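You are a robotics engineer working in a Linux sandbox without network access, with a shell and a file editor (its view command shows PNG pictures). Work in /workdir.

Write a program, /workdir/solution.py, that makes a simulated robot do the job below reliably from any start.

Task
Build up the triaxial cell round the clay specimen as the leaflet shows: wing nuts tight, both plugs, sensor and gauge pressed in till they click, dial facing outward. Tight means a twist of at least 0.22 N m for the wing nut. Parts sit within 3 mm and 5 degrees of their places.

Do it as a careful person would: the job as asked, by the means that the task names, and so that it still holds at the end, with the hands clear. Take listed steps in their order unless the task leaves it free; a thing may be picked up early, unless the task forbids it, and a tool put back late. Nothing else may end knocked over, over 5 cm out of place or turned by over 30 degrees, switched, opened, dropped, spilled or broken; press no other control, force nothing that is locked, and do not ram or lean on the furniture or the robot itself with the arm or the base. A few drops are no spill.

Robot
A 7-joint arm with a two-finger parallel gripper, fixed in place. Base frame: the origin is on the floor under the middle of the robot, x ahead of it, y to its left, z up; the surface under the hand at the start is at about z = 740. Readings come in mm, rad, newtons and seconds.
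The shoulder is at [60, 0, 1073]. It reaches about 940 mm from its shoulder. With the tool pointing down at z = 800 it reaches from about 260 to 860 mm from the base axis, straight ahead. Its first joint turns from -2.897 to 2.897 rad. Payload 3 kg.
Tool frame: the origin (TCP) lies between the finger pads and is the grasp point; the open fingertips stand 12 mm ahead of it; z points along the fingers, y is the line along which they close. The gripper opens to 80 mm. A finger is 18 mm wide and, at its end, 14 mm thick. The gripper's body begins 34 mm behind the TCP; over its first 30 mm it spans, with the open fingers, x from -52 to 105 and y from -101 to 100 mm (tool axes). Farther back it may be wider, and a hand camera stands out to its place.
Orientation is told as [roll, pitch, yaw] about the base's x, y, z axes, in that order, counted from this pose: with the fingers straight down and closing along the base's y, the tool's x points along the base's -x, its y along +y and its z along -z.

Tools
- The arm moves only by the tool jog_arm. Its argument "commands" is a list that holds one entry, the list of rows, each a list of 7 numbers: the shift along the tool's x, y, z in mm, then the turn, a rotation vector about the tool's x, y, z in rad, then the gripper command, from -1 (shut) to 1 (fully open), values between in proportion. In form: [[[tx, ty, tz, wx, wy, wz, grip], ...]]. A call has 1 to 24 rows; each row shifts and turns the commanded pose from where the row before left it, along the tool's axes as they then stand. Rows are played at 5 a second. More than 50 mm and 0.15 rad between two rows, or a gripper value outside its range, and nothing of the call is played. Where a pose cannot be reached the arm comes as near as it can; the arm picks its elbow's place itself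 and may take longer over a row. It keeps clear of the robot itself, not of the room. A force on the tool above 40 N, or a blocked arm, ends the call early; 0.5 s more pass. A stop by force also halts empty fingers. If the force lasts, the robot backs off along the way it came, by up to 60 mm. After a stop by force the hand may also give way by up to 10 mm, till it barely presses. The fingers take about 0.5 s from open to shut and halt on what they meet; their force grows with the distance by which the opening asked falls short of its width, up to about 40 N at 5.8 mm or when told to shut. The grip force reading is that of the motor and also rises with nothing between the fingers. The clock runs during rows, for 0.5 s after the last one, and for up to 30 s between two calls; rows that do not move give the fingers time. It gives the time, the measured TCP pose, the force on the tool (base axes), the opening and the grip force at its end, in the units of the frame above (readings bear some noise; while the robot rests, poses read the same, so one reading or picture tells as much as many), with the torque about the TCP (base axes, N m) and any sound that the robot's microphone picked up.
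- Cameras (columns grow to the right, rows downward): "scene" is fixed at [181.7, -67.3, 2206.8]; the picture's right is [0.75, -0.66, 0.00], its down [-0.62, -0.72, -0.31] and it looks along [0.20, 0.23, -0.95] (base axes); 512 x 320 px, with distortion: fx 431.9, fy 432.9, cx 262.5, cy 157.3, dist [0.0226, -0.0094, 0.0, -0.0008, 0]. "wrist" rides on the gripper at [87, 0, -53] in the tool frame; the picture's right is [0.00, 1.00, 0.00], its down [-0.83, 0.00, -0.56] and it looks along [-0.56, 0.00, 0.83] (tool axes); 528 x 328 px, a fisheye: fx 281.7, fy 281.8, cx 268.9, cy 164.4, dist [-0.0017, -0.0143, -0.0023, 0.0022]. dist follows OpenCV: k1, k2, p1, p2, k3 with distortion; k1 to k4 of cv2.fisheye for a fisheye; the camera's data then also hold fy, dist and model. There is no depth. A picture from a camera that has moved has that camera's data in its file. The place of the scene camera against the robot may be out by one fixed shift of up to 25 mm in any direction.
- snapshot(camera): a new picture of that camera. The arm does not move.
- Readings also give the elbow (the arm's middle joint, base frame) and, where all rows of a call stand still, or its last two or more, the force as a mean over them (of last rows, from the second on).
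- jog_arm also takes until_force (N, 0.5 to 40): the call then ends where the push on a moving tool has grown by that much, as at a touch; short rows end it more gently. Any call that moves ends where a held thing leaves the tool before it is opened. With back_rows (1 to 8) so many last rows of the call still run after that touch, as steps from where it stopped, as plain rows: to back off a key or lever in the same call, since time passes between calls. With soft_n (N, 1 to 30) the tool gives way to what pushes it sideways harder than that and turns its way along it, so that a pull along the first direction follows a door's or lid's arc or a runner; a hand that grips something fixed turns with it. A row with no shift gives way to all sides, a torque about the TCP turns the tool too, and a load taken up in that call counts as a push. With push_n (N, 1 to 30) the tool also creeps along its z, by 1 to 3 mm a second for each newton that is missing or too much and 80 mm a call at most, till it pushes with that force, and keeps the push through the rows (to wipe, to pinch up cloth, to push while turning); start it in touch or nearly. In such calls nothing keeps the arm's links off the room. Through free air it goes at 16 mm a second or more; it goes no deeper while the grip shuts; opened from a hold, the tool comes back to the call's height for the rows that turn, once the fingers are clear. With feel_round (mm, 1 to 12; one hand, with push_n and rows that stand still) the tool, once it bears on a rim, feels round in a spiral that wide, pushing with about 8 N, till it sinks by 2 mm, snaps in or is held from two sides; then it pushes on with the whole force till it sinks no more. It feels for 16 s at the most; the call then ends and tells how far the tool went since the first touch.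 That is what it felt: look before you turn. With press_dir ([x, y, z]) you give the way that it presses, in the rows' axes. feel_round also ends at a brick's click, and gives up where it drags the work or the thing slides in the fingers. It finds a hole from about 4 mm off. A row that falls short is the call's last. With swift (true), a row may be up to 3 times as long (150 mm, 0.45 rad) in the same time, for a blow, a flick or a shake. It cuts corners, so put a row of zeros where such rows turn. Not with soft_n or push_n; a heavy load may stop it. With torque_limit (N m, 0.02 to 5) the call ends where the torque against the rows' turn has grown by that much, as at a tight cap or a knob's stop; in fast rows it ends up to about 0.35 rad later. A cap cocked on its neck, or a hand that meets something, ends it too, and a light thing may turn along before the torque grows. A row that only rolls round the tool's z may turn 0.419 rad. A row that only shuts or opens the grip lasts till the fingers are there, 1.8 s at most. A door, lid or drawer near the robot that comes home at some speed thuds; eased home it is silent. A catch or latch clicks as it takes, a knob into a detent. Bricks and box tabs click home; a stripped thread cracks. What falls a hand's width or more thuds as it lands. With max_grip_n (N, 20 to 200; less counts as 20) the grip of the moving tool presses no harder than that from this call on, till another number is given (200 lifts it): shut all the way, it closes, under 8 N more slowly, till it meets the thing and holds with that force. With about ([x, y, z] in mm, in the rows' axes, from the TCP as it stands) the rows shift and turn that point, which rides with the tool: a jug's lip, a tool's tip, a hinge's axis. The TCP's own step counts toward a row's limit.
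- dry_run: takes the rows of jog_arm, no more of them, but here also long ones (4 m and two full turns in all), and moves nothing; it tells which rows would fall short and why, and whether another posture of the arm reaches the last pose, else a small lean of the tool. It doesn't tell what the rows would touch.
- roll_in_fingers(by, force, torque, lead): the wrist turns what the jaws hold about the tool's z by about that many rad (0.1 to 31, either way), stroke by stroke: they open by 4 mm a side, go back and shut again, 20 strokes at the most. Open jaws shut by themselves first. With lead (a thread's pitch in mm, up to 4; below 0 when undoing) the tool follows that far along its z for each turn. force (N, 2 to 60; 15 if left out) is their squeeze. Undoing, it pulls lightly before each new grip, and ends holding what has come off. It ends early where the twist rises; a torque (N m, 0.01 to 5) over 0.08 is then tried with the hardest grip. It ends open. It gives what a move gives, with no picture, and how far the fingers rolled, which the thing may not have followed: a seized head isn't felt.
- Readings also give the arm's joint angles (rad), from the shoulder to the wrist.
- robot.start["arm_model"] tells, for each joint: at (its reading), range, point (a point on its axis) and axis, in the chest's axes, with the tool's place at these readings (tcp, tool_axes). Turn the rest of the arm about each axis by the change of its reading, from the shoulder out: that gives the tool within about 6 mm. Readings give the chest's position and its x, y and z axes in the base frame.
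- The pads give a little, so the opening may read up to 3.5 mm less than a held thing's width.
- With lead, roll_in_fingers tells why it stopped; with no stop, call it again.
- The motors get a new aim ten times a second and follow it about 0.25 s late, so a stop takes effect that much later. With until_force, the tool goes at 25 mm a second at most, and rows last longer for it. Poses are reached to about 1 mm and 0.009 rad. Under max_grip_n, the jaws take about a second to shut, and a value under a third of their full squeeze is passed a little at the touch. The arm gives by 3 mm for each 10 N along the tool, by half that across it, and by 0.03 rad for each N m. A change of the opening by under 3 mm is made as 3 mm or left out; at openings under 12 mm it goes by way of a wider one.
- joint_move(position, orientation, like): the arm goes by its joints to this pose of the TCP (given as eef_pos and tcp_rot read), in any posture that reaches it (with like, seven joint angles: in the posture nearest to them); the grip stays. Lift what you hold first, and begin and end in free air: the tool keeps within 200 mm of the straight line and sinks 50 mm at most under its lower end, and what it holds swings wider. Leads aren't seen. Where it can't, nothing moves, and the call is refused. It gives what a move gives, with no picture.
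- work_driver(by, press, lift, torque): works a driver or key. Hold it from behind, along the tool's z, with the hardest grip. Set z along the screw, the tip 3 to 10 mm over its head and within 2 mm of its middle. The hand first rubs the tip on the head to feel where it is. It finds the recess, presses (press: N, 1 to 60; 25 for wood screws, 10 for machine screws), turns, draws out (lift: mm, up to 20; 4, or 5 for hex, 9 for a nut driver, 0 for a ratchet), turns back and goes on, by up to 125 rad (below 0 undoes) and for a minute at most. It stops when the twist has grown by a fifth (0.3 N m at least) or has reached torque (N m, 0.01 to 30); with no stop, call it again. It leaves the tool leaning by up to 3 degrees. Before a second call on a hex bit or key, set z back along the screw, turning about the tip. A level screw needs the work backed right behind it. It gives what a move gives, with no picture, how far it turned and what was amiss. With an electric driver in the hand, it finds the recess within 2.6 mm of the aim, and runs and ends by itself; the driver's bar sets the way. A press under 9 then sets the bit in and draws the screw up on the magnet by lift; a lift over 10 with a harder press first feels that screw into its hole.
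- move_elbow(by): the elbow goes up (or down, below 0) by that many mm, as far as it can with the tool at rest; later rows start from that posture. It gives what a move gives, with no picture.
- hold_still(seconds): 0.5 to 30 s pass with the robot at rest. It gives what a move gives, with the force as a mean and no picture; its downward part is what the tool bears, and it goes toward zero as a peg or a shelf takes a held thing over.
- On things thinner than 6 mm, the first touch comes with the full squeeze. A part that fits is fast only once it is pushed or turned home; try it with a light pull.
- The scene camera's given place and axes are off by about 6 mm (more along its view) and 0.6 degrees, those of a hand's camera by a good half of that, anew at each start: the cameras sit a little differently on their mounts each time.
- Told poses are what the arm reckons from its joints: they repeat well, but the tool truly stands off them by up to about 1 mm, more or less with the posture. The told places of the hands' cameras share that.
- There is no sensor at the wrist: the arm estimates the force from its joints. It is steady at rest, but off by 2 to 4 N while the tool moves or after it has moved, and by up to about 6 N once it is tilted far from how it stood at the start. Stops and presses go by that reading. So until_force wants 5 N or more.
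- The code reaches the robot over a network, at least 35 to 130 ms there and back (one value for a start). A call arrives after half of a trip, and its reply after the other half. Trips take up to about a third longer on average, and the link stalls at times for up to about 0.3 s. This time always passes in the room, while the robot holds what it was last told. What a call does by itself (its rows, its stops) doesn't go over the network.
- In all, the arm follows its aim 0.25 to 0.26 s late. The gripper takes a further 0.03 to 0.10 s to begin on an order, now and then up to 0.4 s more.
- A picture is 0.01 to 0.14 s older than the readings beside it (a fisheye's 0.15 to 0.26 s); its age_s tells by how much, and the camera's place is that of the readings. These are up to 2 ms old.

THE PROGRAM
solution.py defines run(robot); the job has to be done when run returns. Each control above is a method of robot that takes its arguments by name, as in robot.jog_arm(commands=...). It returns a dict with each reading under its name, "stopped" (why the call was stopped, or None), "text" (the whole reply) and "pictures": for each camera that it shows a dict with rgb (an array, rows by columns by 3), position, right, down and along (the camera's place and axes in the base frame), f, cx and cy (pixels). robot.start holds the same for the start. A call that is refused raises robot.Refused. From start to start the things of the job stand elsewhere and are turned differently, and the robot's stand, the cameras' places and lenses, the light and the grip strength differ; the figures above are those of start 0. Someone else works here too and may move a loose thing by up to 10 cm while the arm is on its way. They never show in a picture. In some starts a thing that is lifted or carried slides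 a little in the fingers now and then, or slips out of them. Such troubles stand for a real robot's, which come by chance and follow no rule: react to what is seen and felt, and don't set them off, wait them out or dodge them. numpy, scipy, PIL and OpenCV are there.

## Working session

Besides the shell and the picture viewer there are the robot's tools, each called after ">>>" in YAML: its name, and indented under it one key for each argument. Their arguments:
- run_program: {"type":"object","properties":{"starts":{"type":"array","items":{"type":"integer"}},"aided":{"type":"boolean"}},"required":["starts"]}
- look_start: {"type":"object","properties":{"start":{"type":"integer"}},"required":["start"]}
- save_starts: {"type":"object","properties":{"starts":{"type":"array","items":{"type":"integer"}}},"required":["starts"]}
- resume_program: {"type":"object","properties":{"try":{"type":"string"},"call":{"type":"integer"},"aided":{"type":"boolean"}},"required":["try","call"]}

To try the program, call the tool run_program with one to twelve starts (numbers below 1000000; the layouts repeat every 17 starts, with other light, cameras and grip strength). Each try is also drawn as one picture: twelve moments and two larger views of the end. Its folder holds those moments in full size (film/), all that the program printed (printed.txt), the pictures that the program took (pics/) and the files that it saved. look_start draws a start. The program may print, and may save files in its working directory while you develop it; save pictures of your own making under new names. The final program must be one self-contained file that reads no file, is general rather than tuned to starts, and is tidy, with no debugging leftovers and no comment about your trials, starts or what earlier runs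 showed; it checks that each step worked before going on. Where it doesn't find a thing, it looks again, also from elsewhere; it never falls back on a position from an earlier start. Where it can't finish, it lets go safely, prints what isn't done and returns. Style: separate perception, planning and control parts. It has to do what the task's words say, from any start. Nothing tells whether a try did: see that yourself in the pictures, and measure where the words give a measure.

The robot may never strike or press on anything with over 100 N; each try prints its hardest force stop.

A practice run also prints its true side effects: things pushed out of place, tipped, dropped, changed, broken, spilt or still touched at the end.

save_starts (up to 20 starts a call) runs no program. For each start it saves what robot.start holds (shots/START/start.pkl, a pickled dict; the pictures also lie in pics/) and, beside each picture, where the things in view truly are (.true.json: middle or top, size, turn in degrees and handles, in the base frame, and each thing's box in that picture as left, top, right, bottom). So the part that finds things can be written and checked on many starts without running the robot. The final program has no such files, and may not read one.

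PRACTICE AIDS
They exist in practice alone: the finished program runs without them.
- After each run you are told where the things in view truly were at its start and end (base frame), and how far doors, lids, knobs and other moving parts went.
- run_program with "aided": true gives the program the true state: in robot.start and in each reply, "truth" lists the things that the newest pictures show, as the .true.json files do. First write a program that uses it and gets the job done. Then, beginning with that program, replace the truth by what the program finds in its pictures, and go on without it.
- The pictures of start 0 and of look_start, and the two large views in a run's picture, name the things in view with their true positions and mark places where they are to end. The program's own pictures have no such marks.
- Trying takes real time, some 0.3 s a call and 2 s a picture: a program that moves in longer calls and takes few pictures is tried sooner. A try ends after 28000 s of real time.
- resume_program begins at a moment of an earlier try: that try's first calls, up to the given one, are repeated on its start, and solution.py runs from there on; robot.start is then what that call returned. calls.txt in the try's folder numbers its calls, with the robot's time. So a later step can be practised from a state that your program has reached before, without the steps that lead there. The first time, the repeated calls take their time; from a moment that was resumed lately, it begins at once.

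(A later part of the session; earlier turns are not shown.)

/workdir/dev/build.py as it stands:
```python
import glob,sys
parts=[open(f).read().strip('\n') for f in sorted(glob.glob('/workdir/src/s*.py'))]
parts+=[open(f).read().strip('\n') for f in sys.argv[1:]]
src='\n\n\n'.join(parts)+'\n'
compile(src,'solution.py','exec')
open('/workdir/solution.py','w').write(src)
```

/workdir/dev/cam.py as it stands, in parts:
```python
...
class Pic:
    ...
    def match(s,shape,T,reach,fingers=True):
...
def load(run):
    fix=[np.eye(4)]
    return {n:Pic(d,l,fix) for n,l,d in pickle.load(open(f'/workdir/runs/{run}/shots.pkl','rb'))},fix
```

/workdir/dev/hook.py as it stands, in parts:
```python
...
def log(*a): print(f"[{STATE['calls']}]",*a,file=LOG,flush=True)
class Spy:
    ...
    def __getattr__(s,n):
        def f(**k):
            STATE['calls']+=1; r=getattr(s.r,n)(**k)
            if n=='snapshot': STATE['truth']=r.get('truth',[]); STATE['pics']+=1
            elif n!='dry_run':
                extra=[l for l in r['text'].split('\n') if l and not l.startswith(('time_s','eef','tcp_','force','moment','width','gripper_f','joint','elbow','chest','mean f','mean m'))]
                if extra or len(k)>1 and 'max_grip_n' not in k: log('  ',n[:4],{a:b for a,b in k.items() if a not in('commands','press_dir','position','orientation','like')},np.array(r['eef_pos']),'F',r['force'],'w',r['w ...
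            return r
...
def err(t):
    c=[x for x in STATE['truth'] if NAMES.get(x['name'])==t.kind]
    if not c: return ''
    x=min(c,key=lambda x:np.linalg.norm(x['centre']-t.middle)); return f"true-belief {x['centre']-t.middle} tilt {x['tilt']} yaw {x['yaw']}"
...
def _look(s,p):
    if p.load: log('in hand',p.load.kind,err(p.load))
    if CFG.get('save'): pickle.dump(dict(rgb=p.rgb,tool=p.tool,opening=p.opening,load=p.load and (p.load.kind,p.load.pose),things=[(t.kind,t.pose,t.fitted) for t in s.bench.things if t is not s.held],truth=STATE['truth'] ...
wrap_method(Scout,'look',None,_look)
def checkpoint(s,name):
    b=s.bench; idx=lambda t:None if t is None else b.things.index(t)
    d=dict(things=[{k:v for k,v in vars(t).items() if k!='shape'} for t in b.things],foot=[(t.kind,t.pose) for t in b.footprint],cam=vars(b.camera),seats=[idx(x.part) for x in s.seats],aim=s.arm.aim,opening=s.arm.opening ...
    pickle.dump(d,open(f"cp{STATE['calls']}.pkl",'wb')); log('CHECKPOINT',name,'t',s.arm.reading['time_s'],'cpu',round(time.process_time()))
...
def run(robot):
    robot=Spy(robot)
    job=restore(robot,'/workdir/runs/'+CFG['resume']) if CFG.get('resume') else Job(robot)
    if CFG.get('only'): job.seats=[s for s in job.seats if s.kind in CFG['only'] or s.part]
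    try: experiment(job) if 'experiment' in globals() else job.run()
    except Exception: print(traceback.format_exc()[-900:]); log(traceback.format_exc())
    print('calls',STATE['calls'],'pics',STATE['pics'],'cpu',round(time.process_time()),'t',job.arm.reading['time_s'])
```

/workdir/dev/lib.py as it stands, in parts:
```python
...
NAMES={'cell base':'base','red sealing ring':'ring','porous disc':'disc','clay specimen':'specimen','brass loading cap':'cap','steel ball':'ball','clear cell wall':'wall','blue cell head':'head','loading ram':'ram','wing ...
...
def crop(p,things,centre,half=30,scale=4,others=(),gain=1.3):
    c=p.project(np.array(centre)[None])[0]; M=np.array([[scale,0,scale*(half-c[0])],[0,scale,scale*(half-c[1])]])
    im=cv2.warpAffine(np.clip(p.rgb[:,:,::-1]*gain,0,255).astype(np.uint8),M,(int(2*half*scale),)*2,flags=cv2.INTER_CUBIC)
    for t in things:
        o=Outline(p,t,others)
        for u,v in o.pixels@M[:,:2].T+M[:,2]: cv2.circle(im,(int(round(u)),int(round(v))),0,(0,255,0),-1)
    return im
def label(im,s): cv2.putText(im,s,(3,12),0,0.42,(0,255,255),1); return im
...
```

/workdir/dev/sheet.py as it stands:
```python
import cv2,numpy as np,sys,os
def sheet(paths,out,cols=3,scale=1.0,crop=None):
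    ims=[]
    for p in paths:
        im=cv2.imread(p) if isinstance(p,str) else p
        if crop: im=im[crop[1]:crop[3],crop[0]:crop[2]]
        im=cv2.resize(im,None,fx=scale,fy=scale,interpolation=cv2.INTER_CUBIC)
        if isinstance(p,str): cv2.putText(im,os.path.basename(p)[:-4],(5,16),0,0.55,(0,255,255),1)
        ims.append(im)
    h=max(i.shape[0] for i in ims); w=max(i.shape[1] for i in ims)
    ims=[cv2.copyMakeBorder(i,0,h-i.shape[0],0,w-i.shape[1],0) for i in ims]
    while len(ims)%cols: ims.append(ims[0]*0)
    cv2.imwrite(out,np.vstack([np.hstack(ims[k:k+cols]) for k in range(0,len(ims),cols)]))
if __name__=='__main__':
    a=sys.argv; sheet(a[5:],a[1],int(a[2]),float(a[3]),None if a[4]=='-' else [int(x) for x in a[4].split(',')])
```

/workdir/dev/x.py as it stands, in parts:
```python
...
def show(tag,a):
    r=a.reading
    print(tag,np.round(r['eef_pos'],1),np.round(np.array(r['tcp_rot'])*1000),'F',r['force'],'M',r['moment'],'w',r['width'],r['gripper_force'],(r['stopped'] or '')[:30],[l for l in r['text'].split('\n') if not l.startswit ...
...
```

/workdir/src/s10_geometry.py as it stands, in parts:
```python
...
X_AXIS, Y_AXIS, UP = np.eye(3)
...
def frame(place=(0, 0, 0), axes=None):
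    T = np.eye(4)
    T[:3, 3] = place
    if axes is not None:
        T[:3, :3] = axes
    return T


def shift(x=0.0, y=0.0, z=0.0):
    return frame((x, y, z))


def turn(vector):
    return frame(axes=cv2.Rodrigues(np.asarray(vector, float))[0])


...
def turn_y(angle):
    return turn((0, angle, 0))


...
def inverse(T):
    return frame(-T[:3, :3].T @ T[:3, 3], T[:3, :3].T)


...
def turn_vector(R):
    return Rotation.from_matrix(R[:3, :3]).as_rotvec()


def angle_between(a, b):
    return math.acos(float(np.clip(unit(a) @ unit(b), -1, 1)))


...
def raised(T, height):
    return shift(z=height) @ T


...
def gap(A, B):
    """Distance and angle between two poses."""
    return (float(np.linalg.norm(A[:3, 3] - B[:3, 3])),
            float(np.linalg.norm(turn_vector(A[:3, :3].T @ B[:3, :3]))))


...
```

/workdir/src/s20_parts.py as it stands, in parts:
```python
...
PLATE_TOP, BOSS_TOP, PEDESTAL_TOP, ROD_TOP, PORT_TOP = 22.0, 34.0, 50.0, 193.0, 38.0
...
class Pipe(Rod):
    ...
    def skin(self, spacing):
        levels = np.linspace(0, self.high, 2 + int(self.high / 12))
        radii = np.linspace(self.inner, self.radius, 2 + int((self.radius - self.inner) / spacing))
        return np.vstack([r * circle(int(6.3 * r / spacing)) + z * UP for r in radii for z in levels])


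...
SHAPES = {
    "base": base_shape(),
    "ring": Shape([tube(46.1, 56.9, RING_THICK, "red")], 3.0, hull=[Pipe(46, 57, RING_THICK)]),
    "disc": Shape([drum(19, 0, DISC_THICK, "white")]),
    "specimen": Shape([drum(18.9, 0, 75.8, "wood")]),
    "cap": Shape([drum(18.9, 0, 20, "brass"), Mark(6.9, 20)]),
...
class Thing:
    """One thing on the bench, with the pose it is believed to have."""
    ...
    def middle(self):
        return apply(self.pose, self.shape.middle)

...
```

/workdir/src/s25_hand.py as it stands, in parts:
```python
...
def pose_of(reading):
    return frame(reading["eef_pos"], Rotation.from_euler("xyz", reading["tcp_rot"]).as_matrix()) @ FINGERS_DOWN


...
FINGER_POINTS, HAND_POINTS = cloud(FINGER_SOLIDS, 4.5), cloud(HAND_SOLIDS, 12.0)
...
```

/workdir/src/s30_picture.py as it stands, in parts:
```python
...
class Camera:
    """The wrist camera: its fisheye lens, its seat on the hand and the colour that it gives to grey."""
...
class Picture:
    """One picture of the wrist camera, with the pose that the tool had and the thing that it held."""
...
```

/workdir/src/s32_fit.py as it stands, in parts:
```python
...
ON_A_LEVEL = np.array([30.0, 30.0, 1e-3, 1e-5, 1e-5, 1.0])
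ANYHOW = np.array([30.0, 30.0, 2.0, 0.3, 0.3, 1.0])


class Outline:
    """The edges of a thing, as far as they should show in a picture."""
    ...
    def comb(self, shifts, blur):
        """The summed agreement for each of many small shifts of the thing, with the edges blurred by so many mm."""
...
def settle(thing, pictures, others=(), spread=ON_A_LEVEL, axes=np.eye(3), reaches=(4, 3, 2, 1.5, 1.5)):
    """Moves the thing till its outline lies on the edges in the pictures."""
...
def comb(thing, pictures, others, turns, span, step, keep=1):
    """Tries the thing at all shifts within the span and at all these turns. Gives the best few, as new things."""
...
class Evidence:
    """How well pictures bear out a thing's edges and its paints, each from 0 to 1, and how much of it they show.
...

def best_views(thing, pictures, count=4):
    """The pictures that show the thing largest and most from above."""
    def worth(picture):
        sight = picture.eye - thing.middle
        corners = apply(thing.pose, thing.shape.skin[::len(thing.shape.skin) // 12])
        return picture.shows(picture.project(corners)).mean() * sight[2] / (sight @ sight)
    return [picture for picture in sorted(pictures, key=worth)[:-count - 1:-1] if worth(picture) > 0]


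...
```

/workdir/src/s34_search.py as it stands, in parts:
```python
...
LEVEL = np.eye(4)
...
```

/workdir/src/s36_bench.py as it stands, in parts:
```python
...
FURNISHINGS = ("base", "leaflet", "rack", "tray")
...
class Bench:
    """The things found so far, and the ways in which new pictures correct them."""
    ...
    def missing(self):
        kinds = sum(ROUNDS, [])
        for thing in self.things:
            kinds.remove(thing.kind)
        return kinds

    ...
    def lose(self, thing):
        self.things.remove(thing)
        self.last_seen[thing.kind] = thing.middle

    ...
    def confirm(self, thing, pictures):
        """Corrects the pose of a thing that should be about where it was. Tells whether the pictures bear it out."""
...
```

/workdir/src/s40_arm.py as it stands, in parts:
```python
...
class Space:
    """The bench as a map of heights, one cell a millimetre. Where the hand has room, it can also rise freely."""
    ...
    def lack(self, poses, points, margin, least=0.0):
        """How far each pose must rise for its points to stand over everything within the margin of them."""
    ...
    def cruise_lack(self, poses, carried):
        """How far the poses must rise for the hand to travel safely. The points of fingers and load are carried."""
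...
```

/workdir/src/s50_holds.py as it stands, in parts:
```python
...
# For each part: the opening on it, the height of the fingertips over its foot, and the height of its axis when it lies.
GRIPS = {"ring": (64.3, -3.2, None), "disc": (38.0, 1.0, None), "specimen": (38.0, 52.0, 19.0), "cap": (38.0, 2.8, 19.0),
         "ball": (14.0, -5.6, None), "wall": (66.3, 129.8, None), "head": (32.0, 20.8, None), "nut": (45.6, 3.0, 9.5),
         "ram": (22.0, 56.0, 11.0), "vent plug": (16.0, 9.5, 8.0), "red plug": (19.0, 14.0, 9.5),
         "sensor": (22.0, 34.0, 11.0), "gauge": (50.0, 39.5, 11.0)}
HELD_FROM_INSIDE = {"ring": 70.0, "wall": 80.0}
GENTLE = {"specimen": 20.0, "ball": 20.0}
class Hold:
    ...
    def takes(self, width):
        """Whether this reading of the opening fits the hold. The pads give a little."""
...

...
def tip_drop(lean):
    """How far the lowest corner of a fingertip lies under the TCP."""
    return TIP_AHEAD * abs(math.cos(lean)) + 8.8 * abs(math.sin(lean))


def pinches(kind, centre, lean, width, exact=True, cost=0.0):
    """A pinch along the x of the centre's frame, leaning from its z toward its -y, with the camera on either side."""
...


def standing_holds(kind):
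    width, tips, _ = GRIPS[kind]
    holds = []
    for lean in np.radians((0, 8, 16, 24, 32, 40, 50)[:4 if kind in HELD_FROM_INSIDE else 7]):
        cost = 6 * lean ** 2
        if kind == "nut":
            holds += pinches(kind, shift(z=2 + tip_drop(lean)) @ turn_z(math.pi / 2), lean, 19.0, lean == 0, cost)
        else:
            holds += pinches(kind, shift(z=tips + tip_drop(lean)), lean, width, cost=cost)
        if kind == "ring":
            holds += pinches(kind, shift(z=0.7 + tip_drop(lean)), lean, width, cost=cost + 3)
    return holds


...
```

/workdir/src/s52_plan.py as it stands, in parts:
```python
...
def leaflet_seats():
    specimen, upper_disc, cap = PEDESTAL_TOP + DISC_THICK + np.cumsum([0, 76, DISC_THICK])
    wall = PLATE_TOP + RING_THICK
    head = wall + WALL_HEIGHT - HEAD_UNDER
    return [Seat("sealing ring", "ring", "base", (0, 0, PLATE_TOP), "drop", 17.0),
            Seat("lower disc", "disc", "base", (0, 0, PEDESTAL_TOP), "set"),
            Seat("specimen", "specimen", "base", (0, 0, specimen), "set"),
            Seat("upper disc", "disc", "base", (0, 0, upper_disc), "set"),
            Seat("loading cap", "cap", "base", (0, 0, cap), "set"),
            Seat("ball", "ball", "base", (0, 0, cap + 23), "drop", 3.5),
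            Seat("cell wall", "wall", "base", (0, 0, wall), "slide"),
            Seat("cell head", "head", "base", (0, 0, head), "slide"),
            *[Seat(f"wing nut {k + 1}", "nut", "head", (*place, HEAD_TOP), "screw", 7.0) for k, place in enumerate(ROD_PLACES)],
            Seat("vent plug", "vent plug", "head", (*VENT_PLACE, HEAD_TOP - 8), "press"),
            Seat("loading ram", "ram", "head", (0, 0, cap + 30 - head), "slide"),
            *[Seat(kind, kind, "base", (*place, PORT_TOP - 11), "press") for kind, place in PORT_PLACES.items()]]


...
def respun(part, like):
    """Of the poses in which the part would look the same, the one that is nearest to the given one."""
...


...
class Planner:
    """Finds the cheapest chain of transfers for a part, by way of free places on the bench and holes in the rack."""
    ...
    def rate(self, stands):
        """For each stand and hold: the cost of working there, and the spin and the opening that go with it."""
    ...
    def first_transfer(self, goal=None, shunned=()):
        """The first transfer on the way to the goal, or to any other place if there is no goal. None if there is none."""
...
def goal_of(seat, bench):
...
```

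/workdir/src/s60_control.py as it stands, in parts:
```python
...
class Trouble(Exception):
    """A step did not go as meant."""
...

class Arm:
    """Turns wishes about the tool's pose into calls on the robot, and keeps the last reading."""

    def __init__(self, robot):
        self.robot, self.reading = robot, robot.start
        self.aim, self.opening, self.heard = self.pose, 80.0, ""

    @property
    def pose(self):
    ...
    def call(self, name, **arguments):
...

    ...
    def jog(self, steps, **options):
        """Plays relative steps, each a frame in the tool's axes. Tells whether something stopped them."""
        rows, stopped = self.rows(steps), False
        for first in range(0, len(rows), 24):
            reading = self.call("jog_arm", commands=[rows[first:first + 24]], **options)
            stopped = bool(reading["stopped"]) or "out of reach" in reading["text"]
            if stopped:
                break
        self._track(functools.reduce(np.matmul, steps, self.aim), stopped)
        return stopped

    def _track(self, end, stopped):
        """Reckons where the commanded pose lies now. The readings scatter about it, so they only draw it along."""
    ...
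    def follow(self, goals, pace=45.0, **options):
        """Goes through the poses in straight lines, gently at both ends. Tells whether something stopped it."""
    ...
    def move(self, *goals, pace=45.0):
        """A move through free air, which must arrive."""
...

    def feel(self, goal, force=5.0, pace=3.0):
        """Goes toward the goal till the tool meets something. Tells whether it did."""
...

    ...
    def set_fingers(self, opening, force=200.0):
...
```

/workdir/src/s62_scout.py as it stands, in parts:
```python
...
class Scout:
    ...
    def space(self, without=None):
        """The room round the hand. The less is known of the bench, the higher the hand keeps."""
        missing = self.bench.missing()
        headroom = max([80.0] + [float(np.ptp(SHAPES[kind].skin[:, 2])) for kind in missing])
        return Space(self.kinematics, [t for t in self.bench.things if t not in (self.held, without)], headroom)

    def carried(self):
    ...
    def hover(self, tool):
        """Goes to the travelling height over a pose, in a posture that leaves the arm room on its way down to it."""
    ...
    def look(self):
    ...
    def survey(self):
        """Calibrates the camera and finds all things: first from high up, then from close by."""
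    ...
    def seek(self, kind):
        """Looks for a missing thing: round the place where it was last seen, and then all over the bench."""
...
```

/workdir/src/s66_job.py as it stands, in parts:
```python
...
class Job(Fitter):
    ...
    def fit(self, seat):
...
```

```bash
cd /workdir; cat runs/028_start64/log.txt | grep -v '^  \|Traceback' | cut -c1-230
```

```text
[120] PICK ring [159.2 433.6 759.5] cost 15 tilt 0 0 -> drop base w 64.3 True 48.9
[125] confirm ring True 0.63 moved [ 0.1  0.  -0. ] 0.001 true-belief [-0.3  0.4 -0.5] tilt 0 yaw -36.0
[128] confirm ring True 0.95 moved [-0.3  0.1 -0. ] 0.001 true-belief [ 0.1  0.3 -0.5] tilt 0 yaw -36.0
[131]    jog_ {'until_force': 8.0} [159.  433.6 780.4] F [1.4, -0.2, 1.4] w 48.6 []
[132]    jog_ {'until_force': 5.0} [159.  434.2 765.9] F [0.7, 0.2, 0.4] w 48.6 []
[132] lower left -0.1 xy off [0.1 0.5]
[134] picked True 65.0
[138] in hand ring true-belief [-0.1  0.8 -0.2] tilt 0 yaw 53.0
[138] confirm base True 0.26 moved [-0.1 -0.5 -0. ] 0.0 true-belief [0.8 0.6 0.7] tilt 0 yaw -46.0
[140]    jog_ {'until_force': 8.0} [414.6 420.1 831.9] F [-0.3, 1.8, 0.3] w 65.0 []
[141]    jog_ {'until_force': 8.0} [415.1 420.2 802.4] F [-0.6, 0.2, -0.5] w 65.0 []
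[142]    jog_ {'until_force': 5.0} [415.4 419.3 787.9] F [-0.8, 0.9, -0.8] w 65.0 []
[142] lower left -0.0 xy off [0.7 0.2]
[144] CHECKPOINT sealing ring t 181.2 cpu 2
[144] PICK disc [ 74.  538.2 760.5] cost 12 tilt 0 0 -> set base w 38.0 True 49.0
[149] confirm disc True 0.69 moved [-0.4 -0.3  0. ] 0.0 true-belief [ 0.4  0.1 -0.5] tilt 0 yaw -36.0
[152] confirm disc True 1.0 moved [ 0.   0.1 -0. ] 0.004 true-belief [ 0.4  0.1 -0.5] tilt 0 yaw -36.0
[155]    jog_ {'until_force': 8.0} [ 73.6 537.5 783.9] F [0.3, -0.2, 0.0] w 48.6 []
[156]    jog_ {'until_force': 5.0} [ 73.3 537.3 769.8] F [-0.4, -0.5, 0.5] w 48.6 []
[156] lower left -0.4 xy off [-0.3 -0.6]
[158] picked True 36.2
[162] in hand disc true-belief [ 0.5 -0.4 -0.2] tilt 1 yaw -127.0
[162] confirm base True 0.34 moved [-0.1  0.6  0. ] 0.002 true-belief [0.9 0.1 0.7] tilt 0 yaw -46.0
[164]    jog_ {'until_force': 8.0} [415.5 420.6 816.9] F [-0.5, 0.6, 1.3] w 36.2 []
[165]    jog_ {'until_force': 5.0} [415.3 421.1 802.9] F [-0.8, -0.5, 2.1] w 36.2 ["stopped in row 10: the force on the tool changed by as much as was asked; the commanded pose now lies on the row's line, as far along as the tool 
[165] lower left -0.0 xy off [0.4 1.1]
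[167] CHECKPOINT lower disc t 212.2 cpu 3
[167] PICK specimen [645.6 231.7 777.9] cost 12 tilt 0 0 -> set base w 38.0 True 49.0
[172] confirm specimen True 0.5 moved [-1.2 -0.5  0. ] 0.029 true-belief [ 0.6 -0.3  0.1] tilt 0 yaw -134.0
[175] confirm specimen True 0.75 moved [ 0.2 -0.   0. ] 0.051 true-belief [ 0.3 -0.3  0.1] tilt 0 yaw -134.0
[178]    jog_ {'until_force': 8.0} [645.4 231.5 818.4] F [-0.4, -0.2, -0.2] w 49.0 []
[179]    jog_ {'until_force': 5.0} [644.8 231.6 804.4] F [0.7, -0.6, 0.5] w 49.0 []
[179] lower left 0.2 xy off [0.1 0.3]
[181] picked True 37.6
[185] in hand specimen true-belief [0.3 0.7 0.7] tilt 0 yaw -76.0
[185] confirm base True 0.28 moved [ 0.2 -0.5  0. ] 0.003 true-belief [0.7 0.5 0.7] tilt 0 yaw -46.0
[187]    jog_ {'until_force': 8.0} [415.9 419.5 875.5] F [-1.1, 0.2, -1.0] w 37.4 []
[188]    jog_ {'until_force': 5.0} [415.6 419.8 861.2] F [-1.2, 0.5, -0.3] w 37.4 ["stopped in row 9: the force on the tool changed by as much as was asked; the commanded pose now lies on the row's line, as far along as the tool g
[188] lower left -0.3 xy off [0.5 0.3]
[190] CHECKPOINT specimen t 241.4 cpu 4
[190] PICK disc [ 32.3 479.7 760.5] cost 12 tilt 8 8 -> set base w 38.0 True 49.0
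[195] confirm disc True 0.64 moved [-0.2  0.1 -0. ] 0.005 true-belief [ 0.8  0.2 -0.5] tilt 0 yaw -36.0
[198] confirm disc True 0.91 moved [ 0. -0. -0.] 0.001 true-belief [ 0.8  0.2 -0.5] tilt 0 yaw -36.0
[201]    jog_ {'until_force': 8.0} [ 32.4 479.8 785.6] F [-1.1, 0.9, -0.1] w 48.5 []
[202]    jog_ {'until_force': 5.0} [ 31.9 480.2 771.6] F [-0.7, 0.7, 0.9] w 48.5 []
[202] lower left 0.3 xy off [-0.3  0.4]
[204] picked True 36.0
[208] in hand disc true-belief [1.4 0.9 0.7] tilt 2 yaw 84.0
[208] confirm base True 0.26 moved [-0.1  0.1  0. ] 0.002 true-belief [0.8 0.5 0.7] tilt 0 yaw -46.0
[210]    jog_ {'until_force': 5.0} [416.1 421.3 887.2] F [0.3, 0.5, 1.9] w 36.0 ["stopped in row 8: the force on the tool changed by as much as was asked; the commanded pose now lies on the row's line, as far along as the tool got
[210] lower left -0.1 xy off [0.7 1.3]
[212] CHECKPOINT upper disc t 271.2 cpu 4
[212] PICK cap [214.6 289.  750. ] cost 15 tilt 16 16 -> set base w 38.0 True 49.0
[218] confirm cap True 0.61 moved [ 0.1 -0.3 -0. ] 0.001 true-belief [0.3 0.3 0. ] tilt 0 yaw -118.0
[221] confirm cap True 0.86 moved [-0.   0.3 -0. ] 0.001 true-belief [0.3 0.  0. ] tilt 0 yaw -118.0
[224]    jog_ {'until_force': 8.0} [214.5 288.6 771.1] F [0.1, 0.2, 1.8] w 49.0 []
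[225]    jog_ {'until_force': 5.0} [215.3 288.8 757. ] F [0.1, 0.8, 1.3] w 49.0 []
[225] lower left 0.0 xy off [ 0.6 -0.2]
[227]    jog_ {} [215.  289.2 844.8] F [0.4, 0.7, 0.4] w 0.0 ['stopped in row 6: the held thing left the tool; the commanded pose is now the measured one']
[227] TROUBLE pick the cap slipped out of the fingers
<run_path>.Trouble: the cap slipped out of the fingers
```

View /workdir/runs/028_start64/film.png

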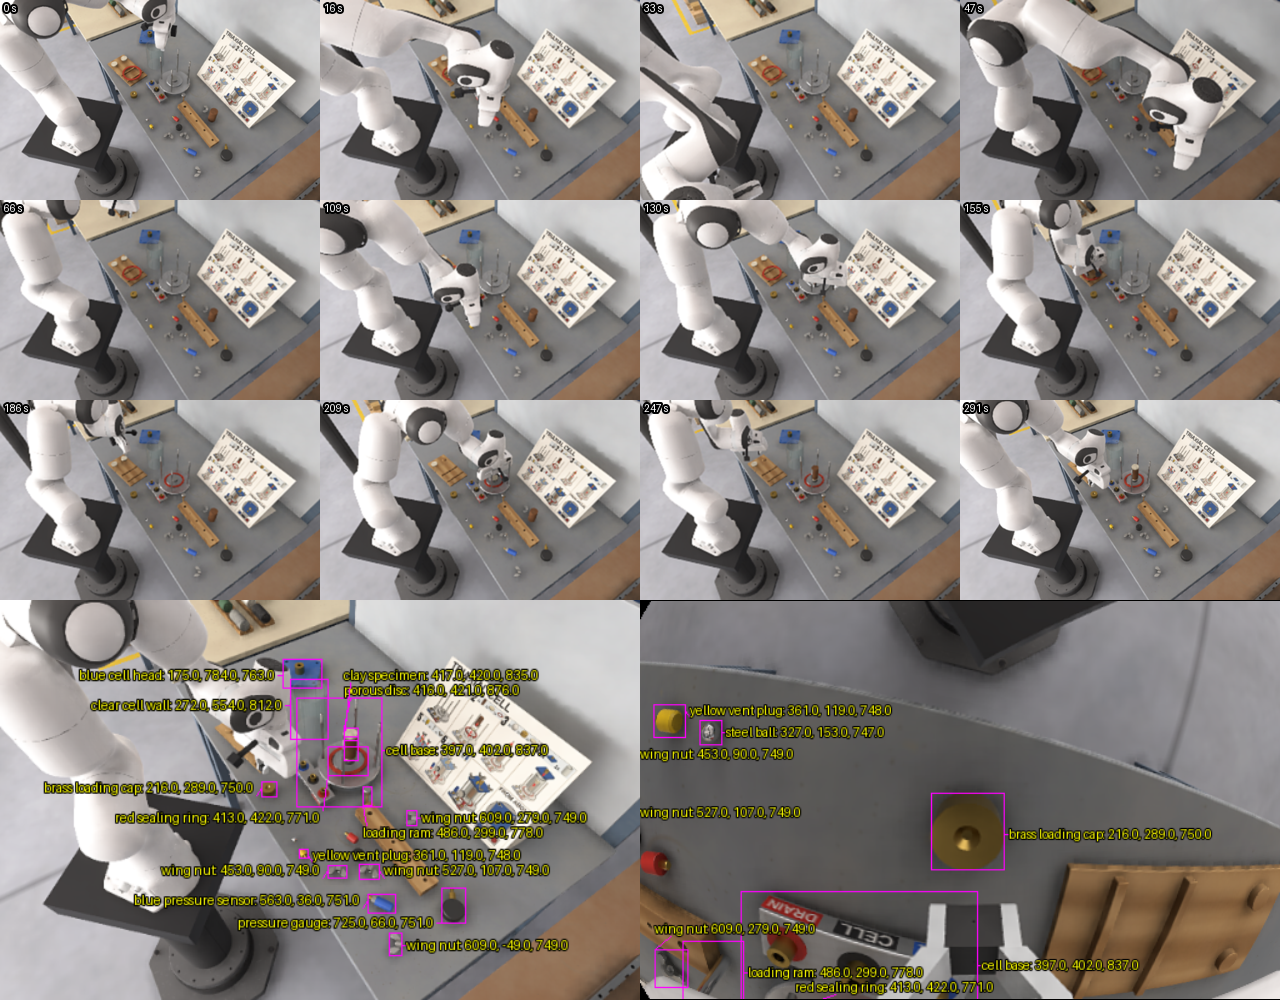

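```bash
cd /workdir; cat >> dev/lib.py <<'EOF'
START0=pickle.load(open('/workdir/shots/0/start.pkl','rb'))
def look_of(run,call):
    d=pickle.load(open(glob.glob(f'/workdir/runs/{run:03d}_*/look{call:04d}.pkl')[0] if isinstance(run,int) else f'/workdir/runs/{run}/look{call:04d}.pkl','rb'))
    cam=Camera(START0['pictures']['wrist'],pose_of(START0)); cam.mount,cam.grey=d['mount'],d['grey']
    p=Picture(cam,d['rgb'],d['tool'],d['opening'],d['load'] and Thing(*d['load']))
    b=Bench(cam)
    for k,T,f in d['things']: t=Thing(k,T); t.fitted=f; b.things.append(t)
    p.truth=d['truth']
    return b,p
def grid(ims,cols,path='/workdir/dev/out.png'):
    h,w=max(i.shape[0] for i in ims),max(i.shape[1] for i in ims)
    G=np.zeros((h*((len(ims)+cols-1)//cols),w*cols,3),np.uint8)
    for k,i in enumerate(ims): G[k//cols*h:k//cols*h+i.shape[0],k%cols*w:k%cols*w+i.shape[1]]=i
    cv2.imwrite(path,G)
EOF
cat > dev/show.py <<'EOF'
exec(open('/workdir/dev/lib.py').read())
# show.py run call call ... : whole pictures
run=sys.argv[1]; run=int(run) if run.isdigit() else run
ims=[label(np.ascontiguousarray(look_of(run,int(c))[1].rgb[:,:,::-1]),c) for c in sys.argv[2:]]
grid(ims,2 if len(ims)>1 else 1)
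EOF
python3 dev/show.py 28 138 162 185 208
```

```text
(no output)
```

View /workdir/dev/out.png

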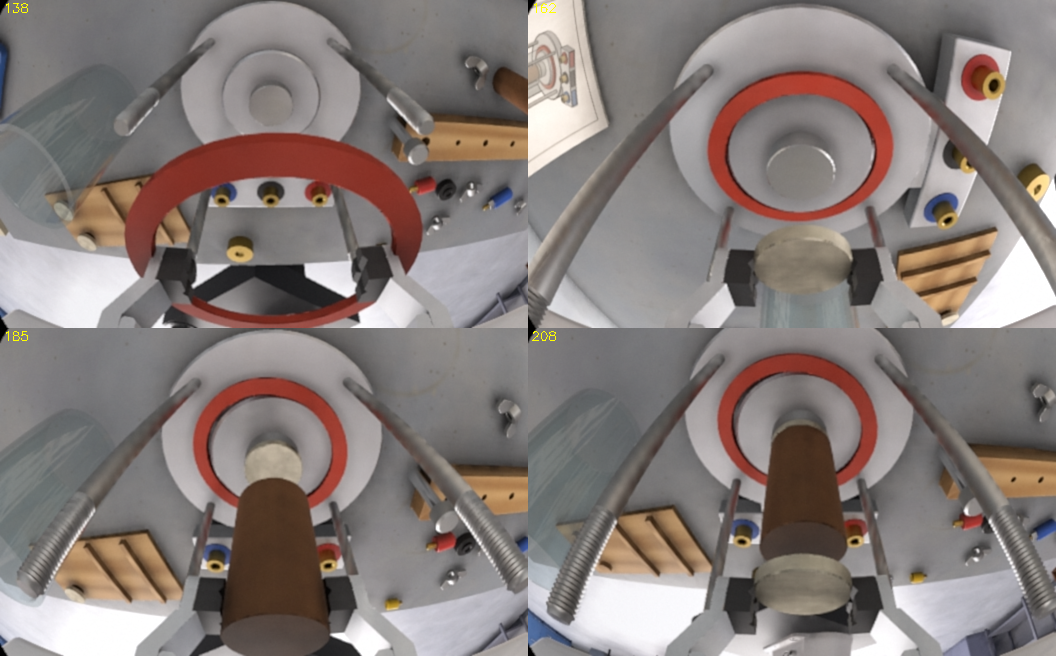

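```bash
cd /workdir; python3 - <<'EOF'
p='src/s32_fit.py'; s=open(p).read()
s=s.replace('''ANYHOW = np.array([30.0, 30.0, 2.0, 0.3, 0.3, 1.0])
''','''ANYHOW = np.array([30.0, 30.0, 2.0, 0.3, 0.3, 1.0])
BETWEEN_THE_PADS = np.array([2.0, 0.3, 2.0, 0.005, 0.1, 0.005])
''')
s=s.replace('''def best_views(''','''def fit_load(picture):
    """Finds how the held part lies, which may have slid and turned between the pads."""
    expected, tool, picture.load = picture.load, picture.tool, None
    shifts = np.mgrid[-10:10.1:1, 0:1, -8:14.1:1].reshape(3, -1).T @ tool[:3, :3].T
    combed = []
    for angle in np.linspace(-0.56, 0.56, 17):
        pose = tool @ turn_y(angle) @ inverse(tool) @ expected.pose
        outline = Outline(picture, Thing(expected.kind, pose))
        merits = outline.comb(shifts, 0.7) / (20 + len(outline.points))
        combed.append((merits.max(), frame(shifts[merits.argmax()]) @ pose))
    trials = [expected.pose] + [pose for _, pose in sorted(combed, key=lambda pair: -pair[0])[:3]]
    trials = [settle(Thing(expected.kind, pose), [picture], (), BETWEEN_THE_PADS, tool[:3, :3]) for pose in trials]
    for trial, favour in zip(trials, (1.2, 1, 1, 1)):
        trial.merit = favour * Evidence(trial, [picture]).edges
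    picture.load = max(trials, key=lambda trial: trial.merit)
    return picture.load


def best_views(''')
open(p,'w').write(s)
EOF
cat > dev/h1.py <<'EOF'
exec(open('/workdir/dev/lib.py').read())
run=int(sys.argv[1]); ims=[]
rng=np.random.default_rng(0)
for f in sorted(glob.glob(f'/workdir/runs/{run:03d}_*/look*.pkl')):
    c=int(f[-8:-4]); b,p=look_of(run,c)
    if not p.load or len(sys.argv)>2 and p.load.kind not in sys.argv[2:]: continue
    nominal=p.load; t0=time.time(); fit=fit_load(p); dt=time.time()-t0
    d=inverse(p.tool)@fit.pose@inverse(nominal.pose)@p.tool
    tr=[x for x in p.truth if NAMES.get(x['name'])==fit.kind]; e=min((np.array(x['centre'])-fit.middle for x in tr),key=np.linalg.norm,default=None)
    bad=0
    for k in range(6):
        p.load=Thing(fit.kind,p.tool@shift(rng.uniform(-6,6),0,rng.uniform(-9,4))@turn_y(rng.uniform(-.35,.35))@inverse(p.tool)@fit.pose)
        g=fit_load(p); bad+=np.linalg.norm(g.middle-fit.middle)>0.8 or fit.kind!='ball' and angle_between(g.pose[:3,2],fit.pose[:3,2])>0.03
    print(c,fit.kind,'merit %.2f'%fit.merit,'slid',d[:3,3],np.degrees(turn_vector(d)),'true-fit',e,'bad',bad,'%.2fs'%dt)
    p.load=None
    ims.append(label(crop(p,[fit],fit.middle,min(110,fit.shape.size*3.5+20),110/min(110,fit.shape.size*3.5+20)*1.2),f'{c} {fit.kind}'))
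grid(ims,5)
EOF
python3 dev/h1.py 28
```

```text
138 ring merit 0.95 slid [-0.3  -0.22  0.05] [ 0.05 -0.07  0.  ] true-fit [ 0.25  0.86 -0.15] bad 0 0.09s
162 disc merit 0.56 slid [-0.05  0.12  0.11] [ 0.08  1.15 -0.  ] true-fit [ 0.53 -0.27 -0.09] bad 2 0.06s
185 specimen merit 0.97 slid [-0.98  0.02 -0.17] [-0.21  0.24  0.  ] true-fit [0.89 1.37 0.53] bad 1 0.08s
208 disc merit 0.66 slid [-0.37 -0.15  0.03] [-0.12 -0.29  0.02] true-fit [1.82 1.11 0.67] bad 3 0.06s
```

```bash
cd /workdir; python3 - <<'EOF'
p='src/s60_control.py'; s=open(p).read()
s=s.replace('''class Arm:''','''class Slipped(Trouble):
    """What the fingers held has left them."""


class Arm:''')
s=s.replace('''        self._track(functools.reduce(np.matmul, steps, self.aim), stopped)
        return stopped''','''        self._track(functools.reduce(np.matmul, steps, self.aim), stopped)
        if "left the tool" in self.reading["text"]:
            raise Slipped("the part slipped out of the fingers")
        return stopped''')
open(p,'w').write(s)

p='src/s50_holds.py'; s=open(p).read()
s=s.replace('"ring": (64.3, -3.2, None)','"ring": (64.3, 1.2, None)')
s=s.replace('''        if kind == "ring":
            holds += pinches(kind, shift(z=0.7 + tip_drop(lean)), lean, width, cost=cost + 3)
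''','')
open(p,'w').write(s)
p='src/s52_plan.py'; s=open(p).read()
s=s.replace('(0, 0, PLATE_TOP), "drop", 17.0)','(0, 0, PLATE_TOP), "set", BOSS_TOP - PLATE_TOP - GRIPS["ring"][1])')
open(p,'w').write(s)
p='src/s62_scout.py'; s=open(p).read()
s=s.replace('''        missing = self.bench.missing()
        headroom = max([80.0] + [float(np.ptp(SHAPES[kind].skin[:, 2])) for kind in missing])
        return Space(self.kinematics, [t for t in self.bench.things if t not in (self.held, without)], headroom)''','''        things = [thing for thing in self.bench.things if thing not in (self.held, without)]
        loose = [thing.kind for thing in things if not thing.fitted and thing.kind not in FURNISHINGS]
        headroom = max([80.0] + [float(np.ptp(SHAPES[kind].skin[:, 2])) for kind in loose + self.bench.missing()])
        return Space(self.kinematics, things, headroom)''')
s=s.replace('"""The room round the hand. The less is known of the bench, the higher the hand keeps."""','"""The room round the hand. It keeps higher than anything that is not found yet or that someone may move."""')
open(p,'w').write(s)
EOF
cat > src/s64_fitter.py <<'EOF'
# ============================================================================
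# Control, 3: taking a part and putting it somewhere
# ============================================================================

class Fitter(Scout):
    """Carries out transfers. Each end of one is looked at first, and each step is checked by feel."""

    def rise(self):
        """Goes straight up to the travelling height."""
        self.arm.follow([raised(self.arm.aim, self.space().cruise_lack([self.arm.aim], self.carried())[0])], pace=20)

    def lower(self, tool, beyond=0.0, force=5.0):
        """Goes straight down to the pose, or a little beyond it, till something is met. Gives the height that is left."""
        left = self.arm.aim[2, 3] - tool[2, 3]
        if left < 25 or not self.arm.feel(raised(tool, 14), 8.0, 5.0):
            self.arm.feel(raised(tool, -beyond), force, 2.0)
        return self.arm.pose[2, 3] - tool[2, 3]

    def line_up(self, tool, height):
        """Stands the hand so high over the pose. It comes there from above, so that small corrections are not lost."""
        if self.arm.aim[2, 3] - tool[2, 3] < height + 4:
            self.arm.move(raised(self.arm.aim, tool[2, 3] + height + 4 - self.arm.aim[2, 3]))
        self.arm.move(raised(tool, self.arm.aim[2, 3] - tool[2, 3] - 2), raised(tool, height), pace=25)

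    def clear_height(self, tool, least):
        """How high over the pose the hand and its load are clear of everything near them."""
        return max(least, self.space().lack([tool], np.vstack([HAND_POINTS, self.carried()]), 7)[0] + 8)

    def pick(self, part, transfer):
        """Takes the part, if a close look shows it where the transfer expects it. Tells whether it did."""
        arm, hold, pictures = self.arm, transfer.hold, []
        arm.set_fingers(80)
        self.hover(transfer.start @ hold.pose)
        for nearer in (0, 4):
            pictures.append(self.look())
            if not self.bench.confirm(part, pictures):
                self.bench.lose(part)
                return False
            part.pose = respun(part, transfer.start)
            tool = part.pose @ hold.pose
            distance, angle = gap(transfer.start @ hold.pose, tool)
            if distance > 4 or angle > 0.12:
                return False
            self.line_up(tool, self.clear_height(tool, 30) - nearer)
        arm.set_fingers(transfer.start_opening)
        if self.lower(tool) > 2.5:
            raise Trouble(f"something is in the way of the fingers at the {part.kind}")
        if arm.reading["stopped"]:
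            arm.follow([raised(arm.aim, 1.2)])
        if not hold.takes(arm.set_fingers(HELD_FROM_INSIDE.get(part.kind, 0.0), GENTLE.get(part.kind, 200.0))):
            arm.set_fingers(transfer.start_opening)
            raise Trouble(f"the fingers did not get the {part.kind}")
        self.held, self.grasp = part, centred(inverse(part.pose) @ arm.pose, hold.pose)
        self.rise()
        return True

    def look_at_load(self):
        """Takes a picture, and corrects the grasp where the part has clearly moved between the pads."""
        picture = self.look()
        if not 4 < self.arm.width < 68:
            raise Slipped("the part slipped out of the fingers")
        seen = fit_load(picture)
        grasp = inverse(seen.pose) @ picture.tool
        distance, angle = gap(grasp, self.grasp)
        if seen.merit > 0.3 and (distance > 1.2 or angle > 0.03):
            self.grasp = grasp
        return picture

    def place(self, transfer):
        """Brings the held part to the transfer's stand and lets go of it there."""
        stand, part, end = transfer.stand, self.held, transfer.end
        self.hover(end @ self.grasp)
        pictures = []
        for nearer in (0, 4):
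            pictures.append(self.look_at_load())
            if stand.host:
                before = stand.host.pose
                if not self.bench.confirm(stand.host, pictures):
                    raise Trouble(f"the {stand.host.kind} is not where it was")
                end = stand.host.pose @ inverse(before) @ end
            self.line_up(end @ self.grasp, self.clear_height(end @ self.grasp, 20) - nearer)
        getattr(self, "put_" + stand.way)(end @ self.grasp)
        part.pose, part.racked = end, stand.host is not None and stand.host.kind == "rack"
        self.let_go(transfer.end_opening)

    def let_go(self, opening):
        inside = self.held.kind in HELD_FROM_INSIDE
        self.held = None
        self.arm.set_fingers(opening if inside else max(opening, self.arm.width + 5))
        self.rise()

    def put_set(self, tool):
        if abs(self.lower(tool, 5)) > 3.5:
            raise Trouble(f"the {self.held.kind} does not come to rest at its height")
        if self.held.kind == "ring":
            self.arm.follow([raised(self.arm.aim, 1.2)])

    def put_drop(self, tool):
        if self.lower(tool) > 3:
            raise Trouble(f"something is in the way of the {self.held.kind}")

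    def feel_round(self, reach=4.0, push=10.0):
        down = self.arm.aim[:3, :3].T @ -UP
        self.arm.jog([LEVEL] * 3, push_n=push, feel_round=reach, press_dir=down.tolist())

    def put_slide(self, tool, short=2.5):
        """Lowers the part into or over its host. Where it stands on a rim, it feels round for the way in."""
        left = self.lower(tool, 4)
        for _ in range(2):
            if left > short:
                self.feel_round()
                tool = frame((*self.arm.aim[:2, 3], tool[2, 3]), tool[:3, :3])
                left = self.lower(tool, 4)
        if not -3.5 < left <= short:
            raise Trouble(f"the {self.held.kind} does not go in")

    def put_press(self, tool):
        self.put_slide(tool, 6.0)
        self.arm.heard = ""
        self.arm.feel(raised(self.arm.aim, -14), 32.0, 1.5)
        if "click" not in self.arm.heard:
            raise Trouble(f"the {self.held.kind} did not click")

    def put_screw(self, tool):
        left = self.lower(tool, 4)
        self.roll(20, 0.12)

    def roll(self, angle, torque):
        reading = self.arm.call("roll_in_fingers", by=angle, lead=1.25, force=30, torque=torque)
        self.arm.aim, self.arm.opening = self.arm.pose, self.arm.width
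        return reading


def centred(measured, meant):
    """The grasp as measured, but for what the closing fingers set right: they draw the part to their middle."""
    error = inverse(meant) @ measured
    return meant @ frame(error[:3, 3] * (1, 0, 1)) @ turn(turn_vector(error) * (0, 1, 0))
EOF
cat > src/s66_job.py <<'EOF'
# ============================================================================
# Control, 4: the job
# ============================================================================

class Job(Fitter):
    def __init__(self, robot):
        super().__init__(robot)
        self.seats = leaflet_seats()

    def fit(self, seat):
        for _ in range(8):
            part = self.bench.loose(seat.kind) or self.seek(seat.kind)
            goal = goal_of(seat, self.bench)
            transfer = Planner(self.space(part), self.bench, part).first_transfer(goal)
            if transfer is None:
                raise Trouble(f"there is no way to take the {part.kind}")
            try:
                if not self.pick(part, transfer):
                    continue
                self.place(transfer)
            except Slipped:
                part.pose, self.held = frame(self.arm.pose[:3, 3]), None
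                self.bench.lose(part)
                continue
            if transfer.stand is goal:
                part.pose, part.fitted, seat.part = seat.pose(self.bench), True, part
                return
            part.merit += 1
        raise Trouble(f"the {seat.name} could not be fitted")

    def run(self):
        if not self.bench.things:
            self.survey()
        for seat in self.seats:
            if not seat.part:
                self.fit(seat)


def run(robot):
    Job(robot).run()
EOF
python3 - <<'EOF'
p='/workdir/dev/hook.py'; s=open(p).read()
s=s.replace("""    if p.load: log('in hand',p.load.kind,err(p.load))
""","")
s=s.replace("def checkpoint(","""_fit_load=fit_load
def fit_load(p):
    n=p.load; f=_fit_load(p); d=inverse(p.tool)@f.pose@inverse(n.pose)@p.tool
    log('in hand',f.kind,round(f.merit,2),'slid',d[:3,3],round(math.degrees(turn_vector(d)[1]),1),err(f)); return f
def checkpoint(""")
s=s.replace("""if extra or len(k)>1 and 'max_grip_n' not in k: log('  ',n[:4],{a:b for a,b in k.items() if a not in('commands','press_dir','position','orientation','like')},np.array(r['eef_pos']),'F',r['force'],'w',r['width'],[e[:150] for e in extra])""","""extra=[e.split('; the commanded pose')[0].replace('the force on the tool changed by as much as was asked','touch')[:200] for e in extra]
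                if extra or len(k)>1 and 'max_grip_n' not in k and 'until_force' not in k: log('  ',n[:4],*[f'{a}={b}' for a,b in k.items() if a not in('commands','press_dir','position','orientation','like')],np.array(r['eef_pos']),'F',r['force'],'w',r['width'],extra)""")
s=s.replace("log(traceback.format_exc())","log(traceback.format_exc()[-300:])").replace("print(traceback.format_exc()[-900:])","print(traceback.format_exc()[-300:])")
open(p,'w').write(s)
EOF
python3 dev/build.py dev/hook.py
```

```text
(no output)
```

>>> resume_program:
  try: "027_start64"
  call: 119
  aided: true

```text
start 64: the program ran to its end; ended at 141 s after 1 calls; force stops 0; side effects: none; picture: runs/029_start64/film.png
truly, at the start (base frame, mm): cell base middle [397.0, 402.0, 837.0], turned -46.0 degrees; red sealing ring middle [159.0, 434.0, 759.0], turned -36.0 degrees; porous disc middle [33.0, 480.0, 760.0], turned -36.0 degrees; clay specimen middle [645.0, 231.0, 778.0], turned -134.0 degrees; porous disc middle [74.0, 538.0, 760.0], turned -36.0 degrees; brass loading cap middle [215.0, 289.0, 750.0], turned -118.0 degrees; steel ball middle [327.0, 153.0, 747.0], turned 178.0 degrees; clear cell wall middle [272.0, 554.0, 812.0], turned -87.0 degrees; blue cell head middle [175.0, 784.0, 763.0], turned -82.0 degrees; loading ram middle [486.0, 299.0, 778.0], turned -24.0 degrees; wing nut middle [609.0, 279.0, 749.0], turned -92.0 degrees; wing nut middle [453.0, 90.0, 749.0], turned -3.0 degrees; wing nut middle [527.0, 107.0, 749.0], turned -14.0 degrees; wing nut middle [609.0, -49.0, 749.0], turned -88.0 degrees; yellow vent plug middle [361.0, 119.0, 748.0], turned -42.0 degrees; blue pressure sensor middle [563.0, 36.0, 751.0], turned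 164.0 degrees
truly, at the end (base frame, mm): cell base middle [397.0, 402.0, 837.0], turned -46.0 degrees; red sealing ring middle [159.0, 434.0, 759.0], turned -36.0 degrees; porous disc middle [33.0, 480.0, 760.0], turned -36.0 degrees; clay specimen middle [645.0, 231.0, 778.0], turned -134.0 degrees; porous disc middle [74.0, 538.0, 760.0], turned -36.0 degrees; brass loading cap middle [215.0, 289.0, 750.0], turned -118.0 degrees; clear cell wall middle [272.0, 554.0, 812.0], turned -87.0 degrees; blue cell head middle [175.0, 784.0, 763.0], turned -82.0 degrees; loading ram middle [486.0, 299.0, 778.0], turned -24.0 degrees; wing nut middle [609.0, 279.0, 749.0], turned -92.0 degrees; wing nut middle [453.0, 90.0, 749.0], turned -3.0 degrees; wing nut middle [527.0, 107.0, 749.0], turned -14.0 degrees; wing nut middle [609.0, -49.0, 749.0], turned -88.0 degrees; yellow vent plug middle [361.0, 119.0, 748.0], turned -42.0 degrees; blue pressure sensor middle [563.0, 36.0, 751.0], turned 164.0 degrees; pressure gauge middle [725.0, 66.0, 751.0], turned 5.0 degrees
trouble: fit there is no way to take the ring
ine 2212, in run
    self.fit(seat)
    ~~~~~~~~^^^^^^
  File "solution.py", line 2246, in new
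    try: r=old(s,*a,**k)
           ~~~^^^^^^^^^^
  File "solution.py", line 2192, in fit
    raise Trouble(f"there is no way to take the {part.kind}")
<run_path>.Trouble: there is no way to take the ring

calls 120 pics 0 cpu 5 t 140.7
```

```bash
cd /workdir; cat >> dev/lib.py <<'EOF'
def job_of(path):
    d=pickle.load(open('/workdir/runs/'+path,'rb'))
    class R: start=START0
    job=Job(R); job.arm.aim=d['aim']
    b=job.bench; vars(b.camera).update(d['cam']); vars(job.kinematics).update(d['kin']); b.last_seen=d['last']
    for x in d['things']: t=Thing(x['kind'],x['pose']); vars(t).update(x); b.things.append(t)
    b.footprint=[Thing(*x) for x in d['foot']]
    for seat,k in zip(job.seats,d['seats']): seat.part=None if k is None else b.things[k]
    return job
EOF
cat > dev/q1.py <<'EOF'
exec(open('/workdir/dev/lib.py').read())
job=job_of('027_start64/cp119.pkl'); b=job.bench
part=b.loose('ring'); goal=goal_of(job.seats[0],b); P=Planner(job.space(part),b,part)
P.rate([P.start,goal]); print(len(P.holds),P.start.costs,goal.costs)
EOF
python3 dev/q1.py
```

```text
8 [0.   0.   0.   0.   0.2  0.01 1.51 0.06] [inf inf inf inf inf inf inf inf]
```

```bash
cd /workdir; sed -i 's/"set", BOSS_TOP - PLATE_TOP - GRIPS\["ring"\]\[1\])/"set", 12.0)/' src/s52_plan.py; python3 dev/q1.py; python3 dev/build.py dev/hook.py; cat > dev/lg.sh <<'EOF'
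# lg.sh run [from] [to]: compact log
f=$(ls -d /workdir/runs/$(printf %03d $1)_*${4:-}| head -1)/log.txt
awk -v a=${2:-0} -v b=${3:-99999} '{ if (match($0,/^\[[0-9]+\]/)) {n=substr($0,2,RLENGTH-2)+0} if (n>=a && n<=b) print }' $f | sed 's/  */ /g; s/true-belief/T-B/' | cut -c1-${W:-190}
EOF
```

```text
8 [0.   0.   0.   0.   0.2  0.01 1.51 0.06] [1.5 1.5 inf inf inf inf inf inf]
```

>>> resume_program:
  try: "027_start64"
  call: 119
  aided: true

```text
start 64: the program ran to its end; ended at 618 s after 308 calls; force stops 0; side effects: cell nut is still touched; picture: runs/030_start64/film.png
truly, at the start (base frame, mm): cell base middle [397.0, 402.0, 837.0], turned -46.0 degrees; red sealing ring middle [159.0, 434.0, 759.0], turned -36.0 degrees; porous disc middle [33.0, 480.0, 760.0], turned -36.0 degrees; clay specimen middle [645.0, 231.0, 778.0], turned -134.0 degrees; porous disc middle [74.0, 538.0, 760.0], turned -36.0 degrees; brass loading cap middle [215.0, 289.0, 750.0], turned -118.0 degrees; steel ball middle [327.0, 153.0, 747.0], turned 178.0 degrees; clear cell wall middle [272.0, 554.0, 812.0], turned -87.0 degrees; blue cell head middle [175.0, 784.0, 763.0], turned -82.0 degrees; loading ram middle [486.0, 299.0, 778.0], turned -24.0 degrees; wing nut middle [609.0, 279.0, 749.0], turned -92.0 degrees; wing nut middle [453.0, 90.0, 749.0], turned -3.0 degrees; wing nut middle [527.0, 107.0, 749.0], turned -14.0 degrees; wing nut middle [609.0, -49.0, 749.0], turned -88.0 degrees; yellow vent plug middle [361.0, 119.0, 748.0], turned -42.0 degrees; blue pressure sensor middle [563.0, 36.0, 751.0], turned 164.0 degrees
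truly, at the end (base frame, mm): cell base middle [397.0, 401.0, 837.0], turned -47.0 degrees; red sealing ring middle [415.0, 418.0, 764.0], turned -8.0 degrees; clay specimen middle [416.0, 419.0, 835.0], turned -76.0 degrees; clear cell wall middle [416.0, 419.0, 839.0], turned -115.0 degrees; blue cell head middle [416.0, 418.0, 929.0], turned -47.0 degrees; loading ram middle [486.0, 299.0, 778.0], turned -24.0 degrees; wing nut middle [226.0, 585.0, 752.0], turned 4.0 degrees; wing nut middle [224.0, 584.0, 767.0], turned -60.0 degrees; wing nut middle [527.0, 107.0, 749.0], turned -14.0 degrees; wing nut middle [609.0, -49.0, 749.0], turned -88.0 degrees; yellow vent plug middle [361.0, 119.0, 748.0], turned -42.0 degrees; blue pressure sensor middle [563.0, 36.0, 751.0], turned 164.0 degrees; pressure gauge middle [725.0, 66.0, 751.0], turned 5.0 degrees; red blanking plug middle [467.0, 190.0, 750.0], turned 151.0 degrees; ribbed parts board middle [115.0, 465.0, 748.0], turned -36.0 degrees
trouble: place the nut does not come to rest at its height

    getattr(self, "put_" + stand.way)(end @ self.grasp)
    ~~~~~~~~~~~~~~~~~~~~~~~~~~~~~~~~~^^^^^^^^^^^^^^^^^^
  File "solution.py", line 2131, in put_set
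    raise Trouble(f"the {self.held.kind} does not come to rest at its height")
<run_path>.Trouble: the nut does not come to rest at its height

calls 427 pics 46 cpu 67 t 617.9
```

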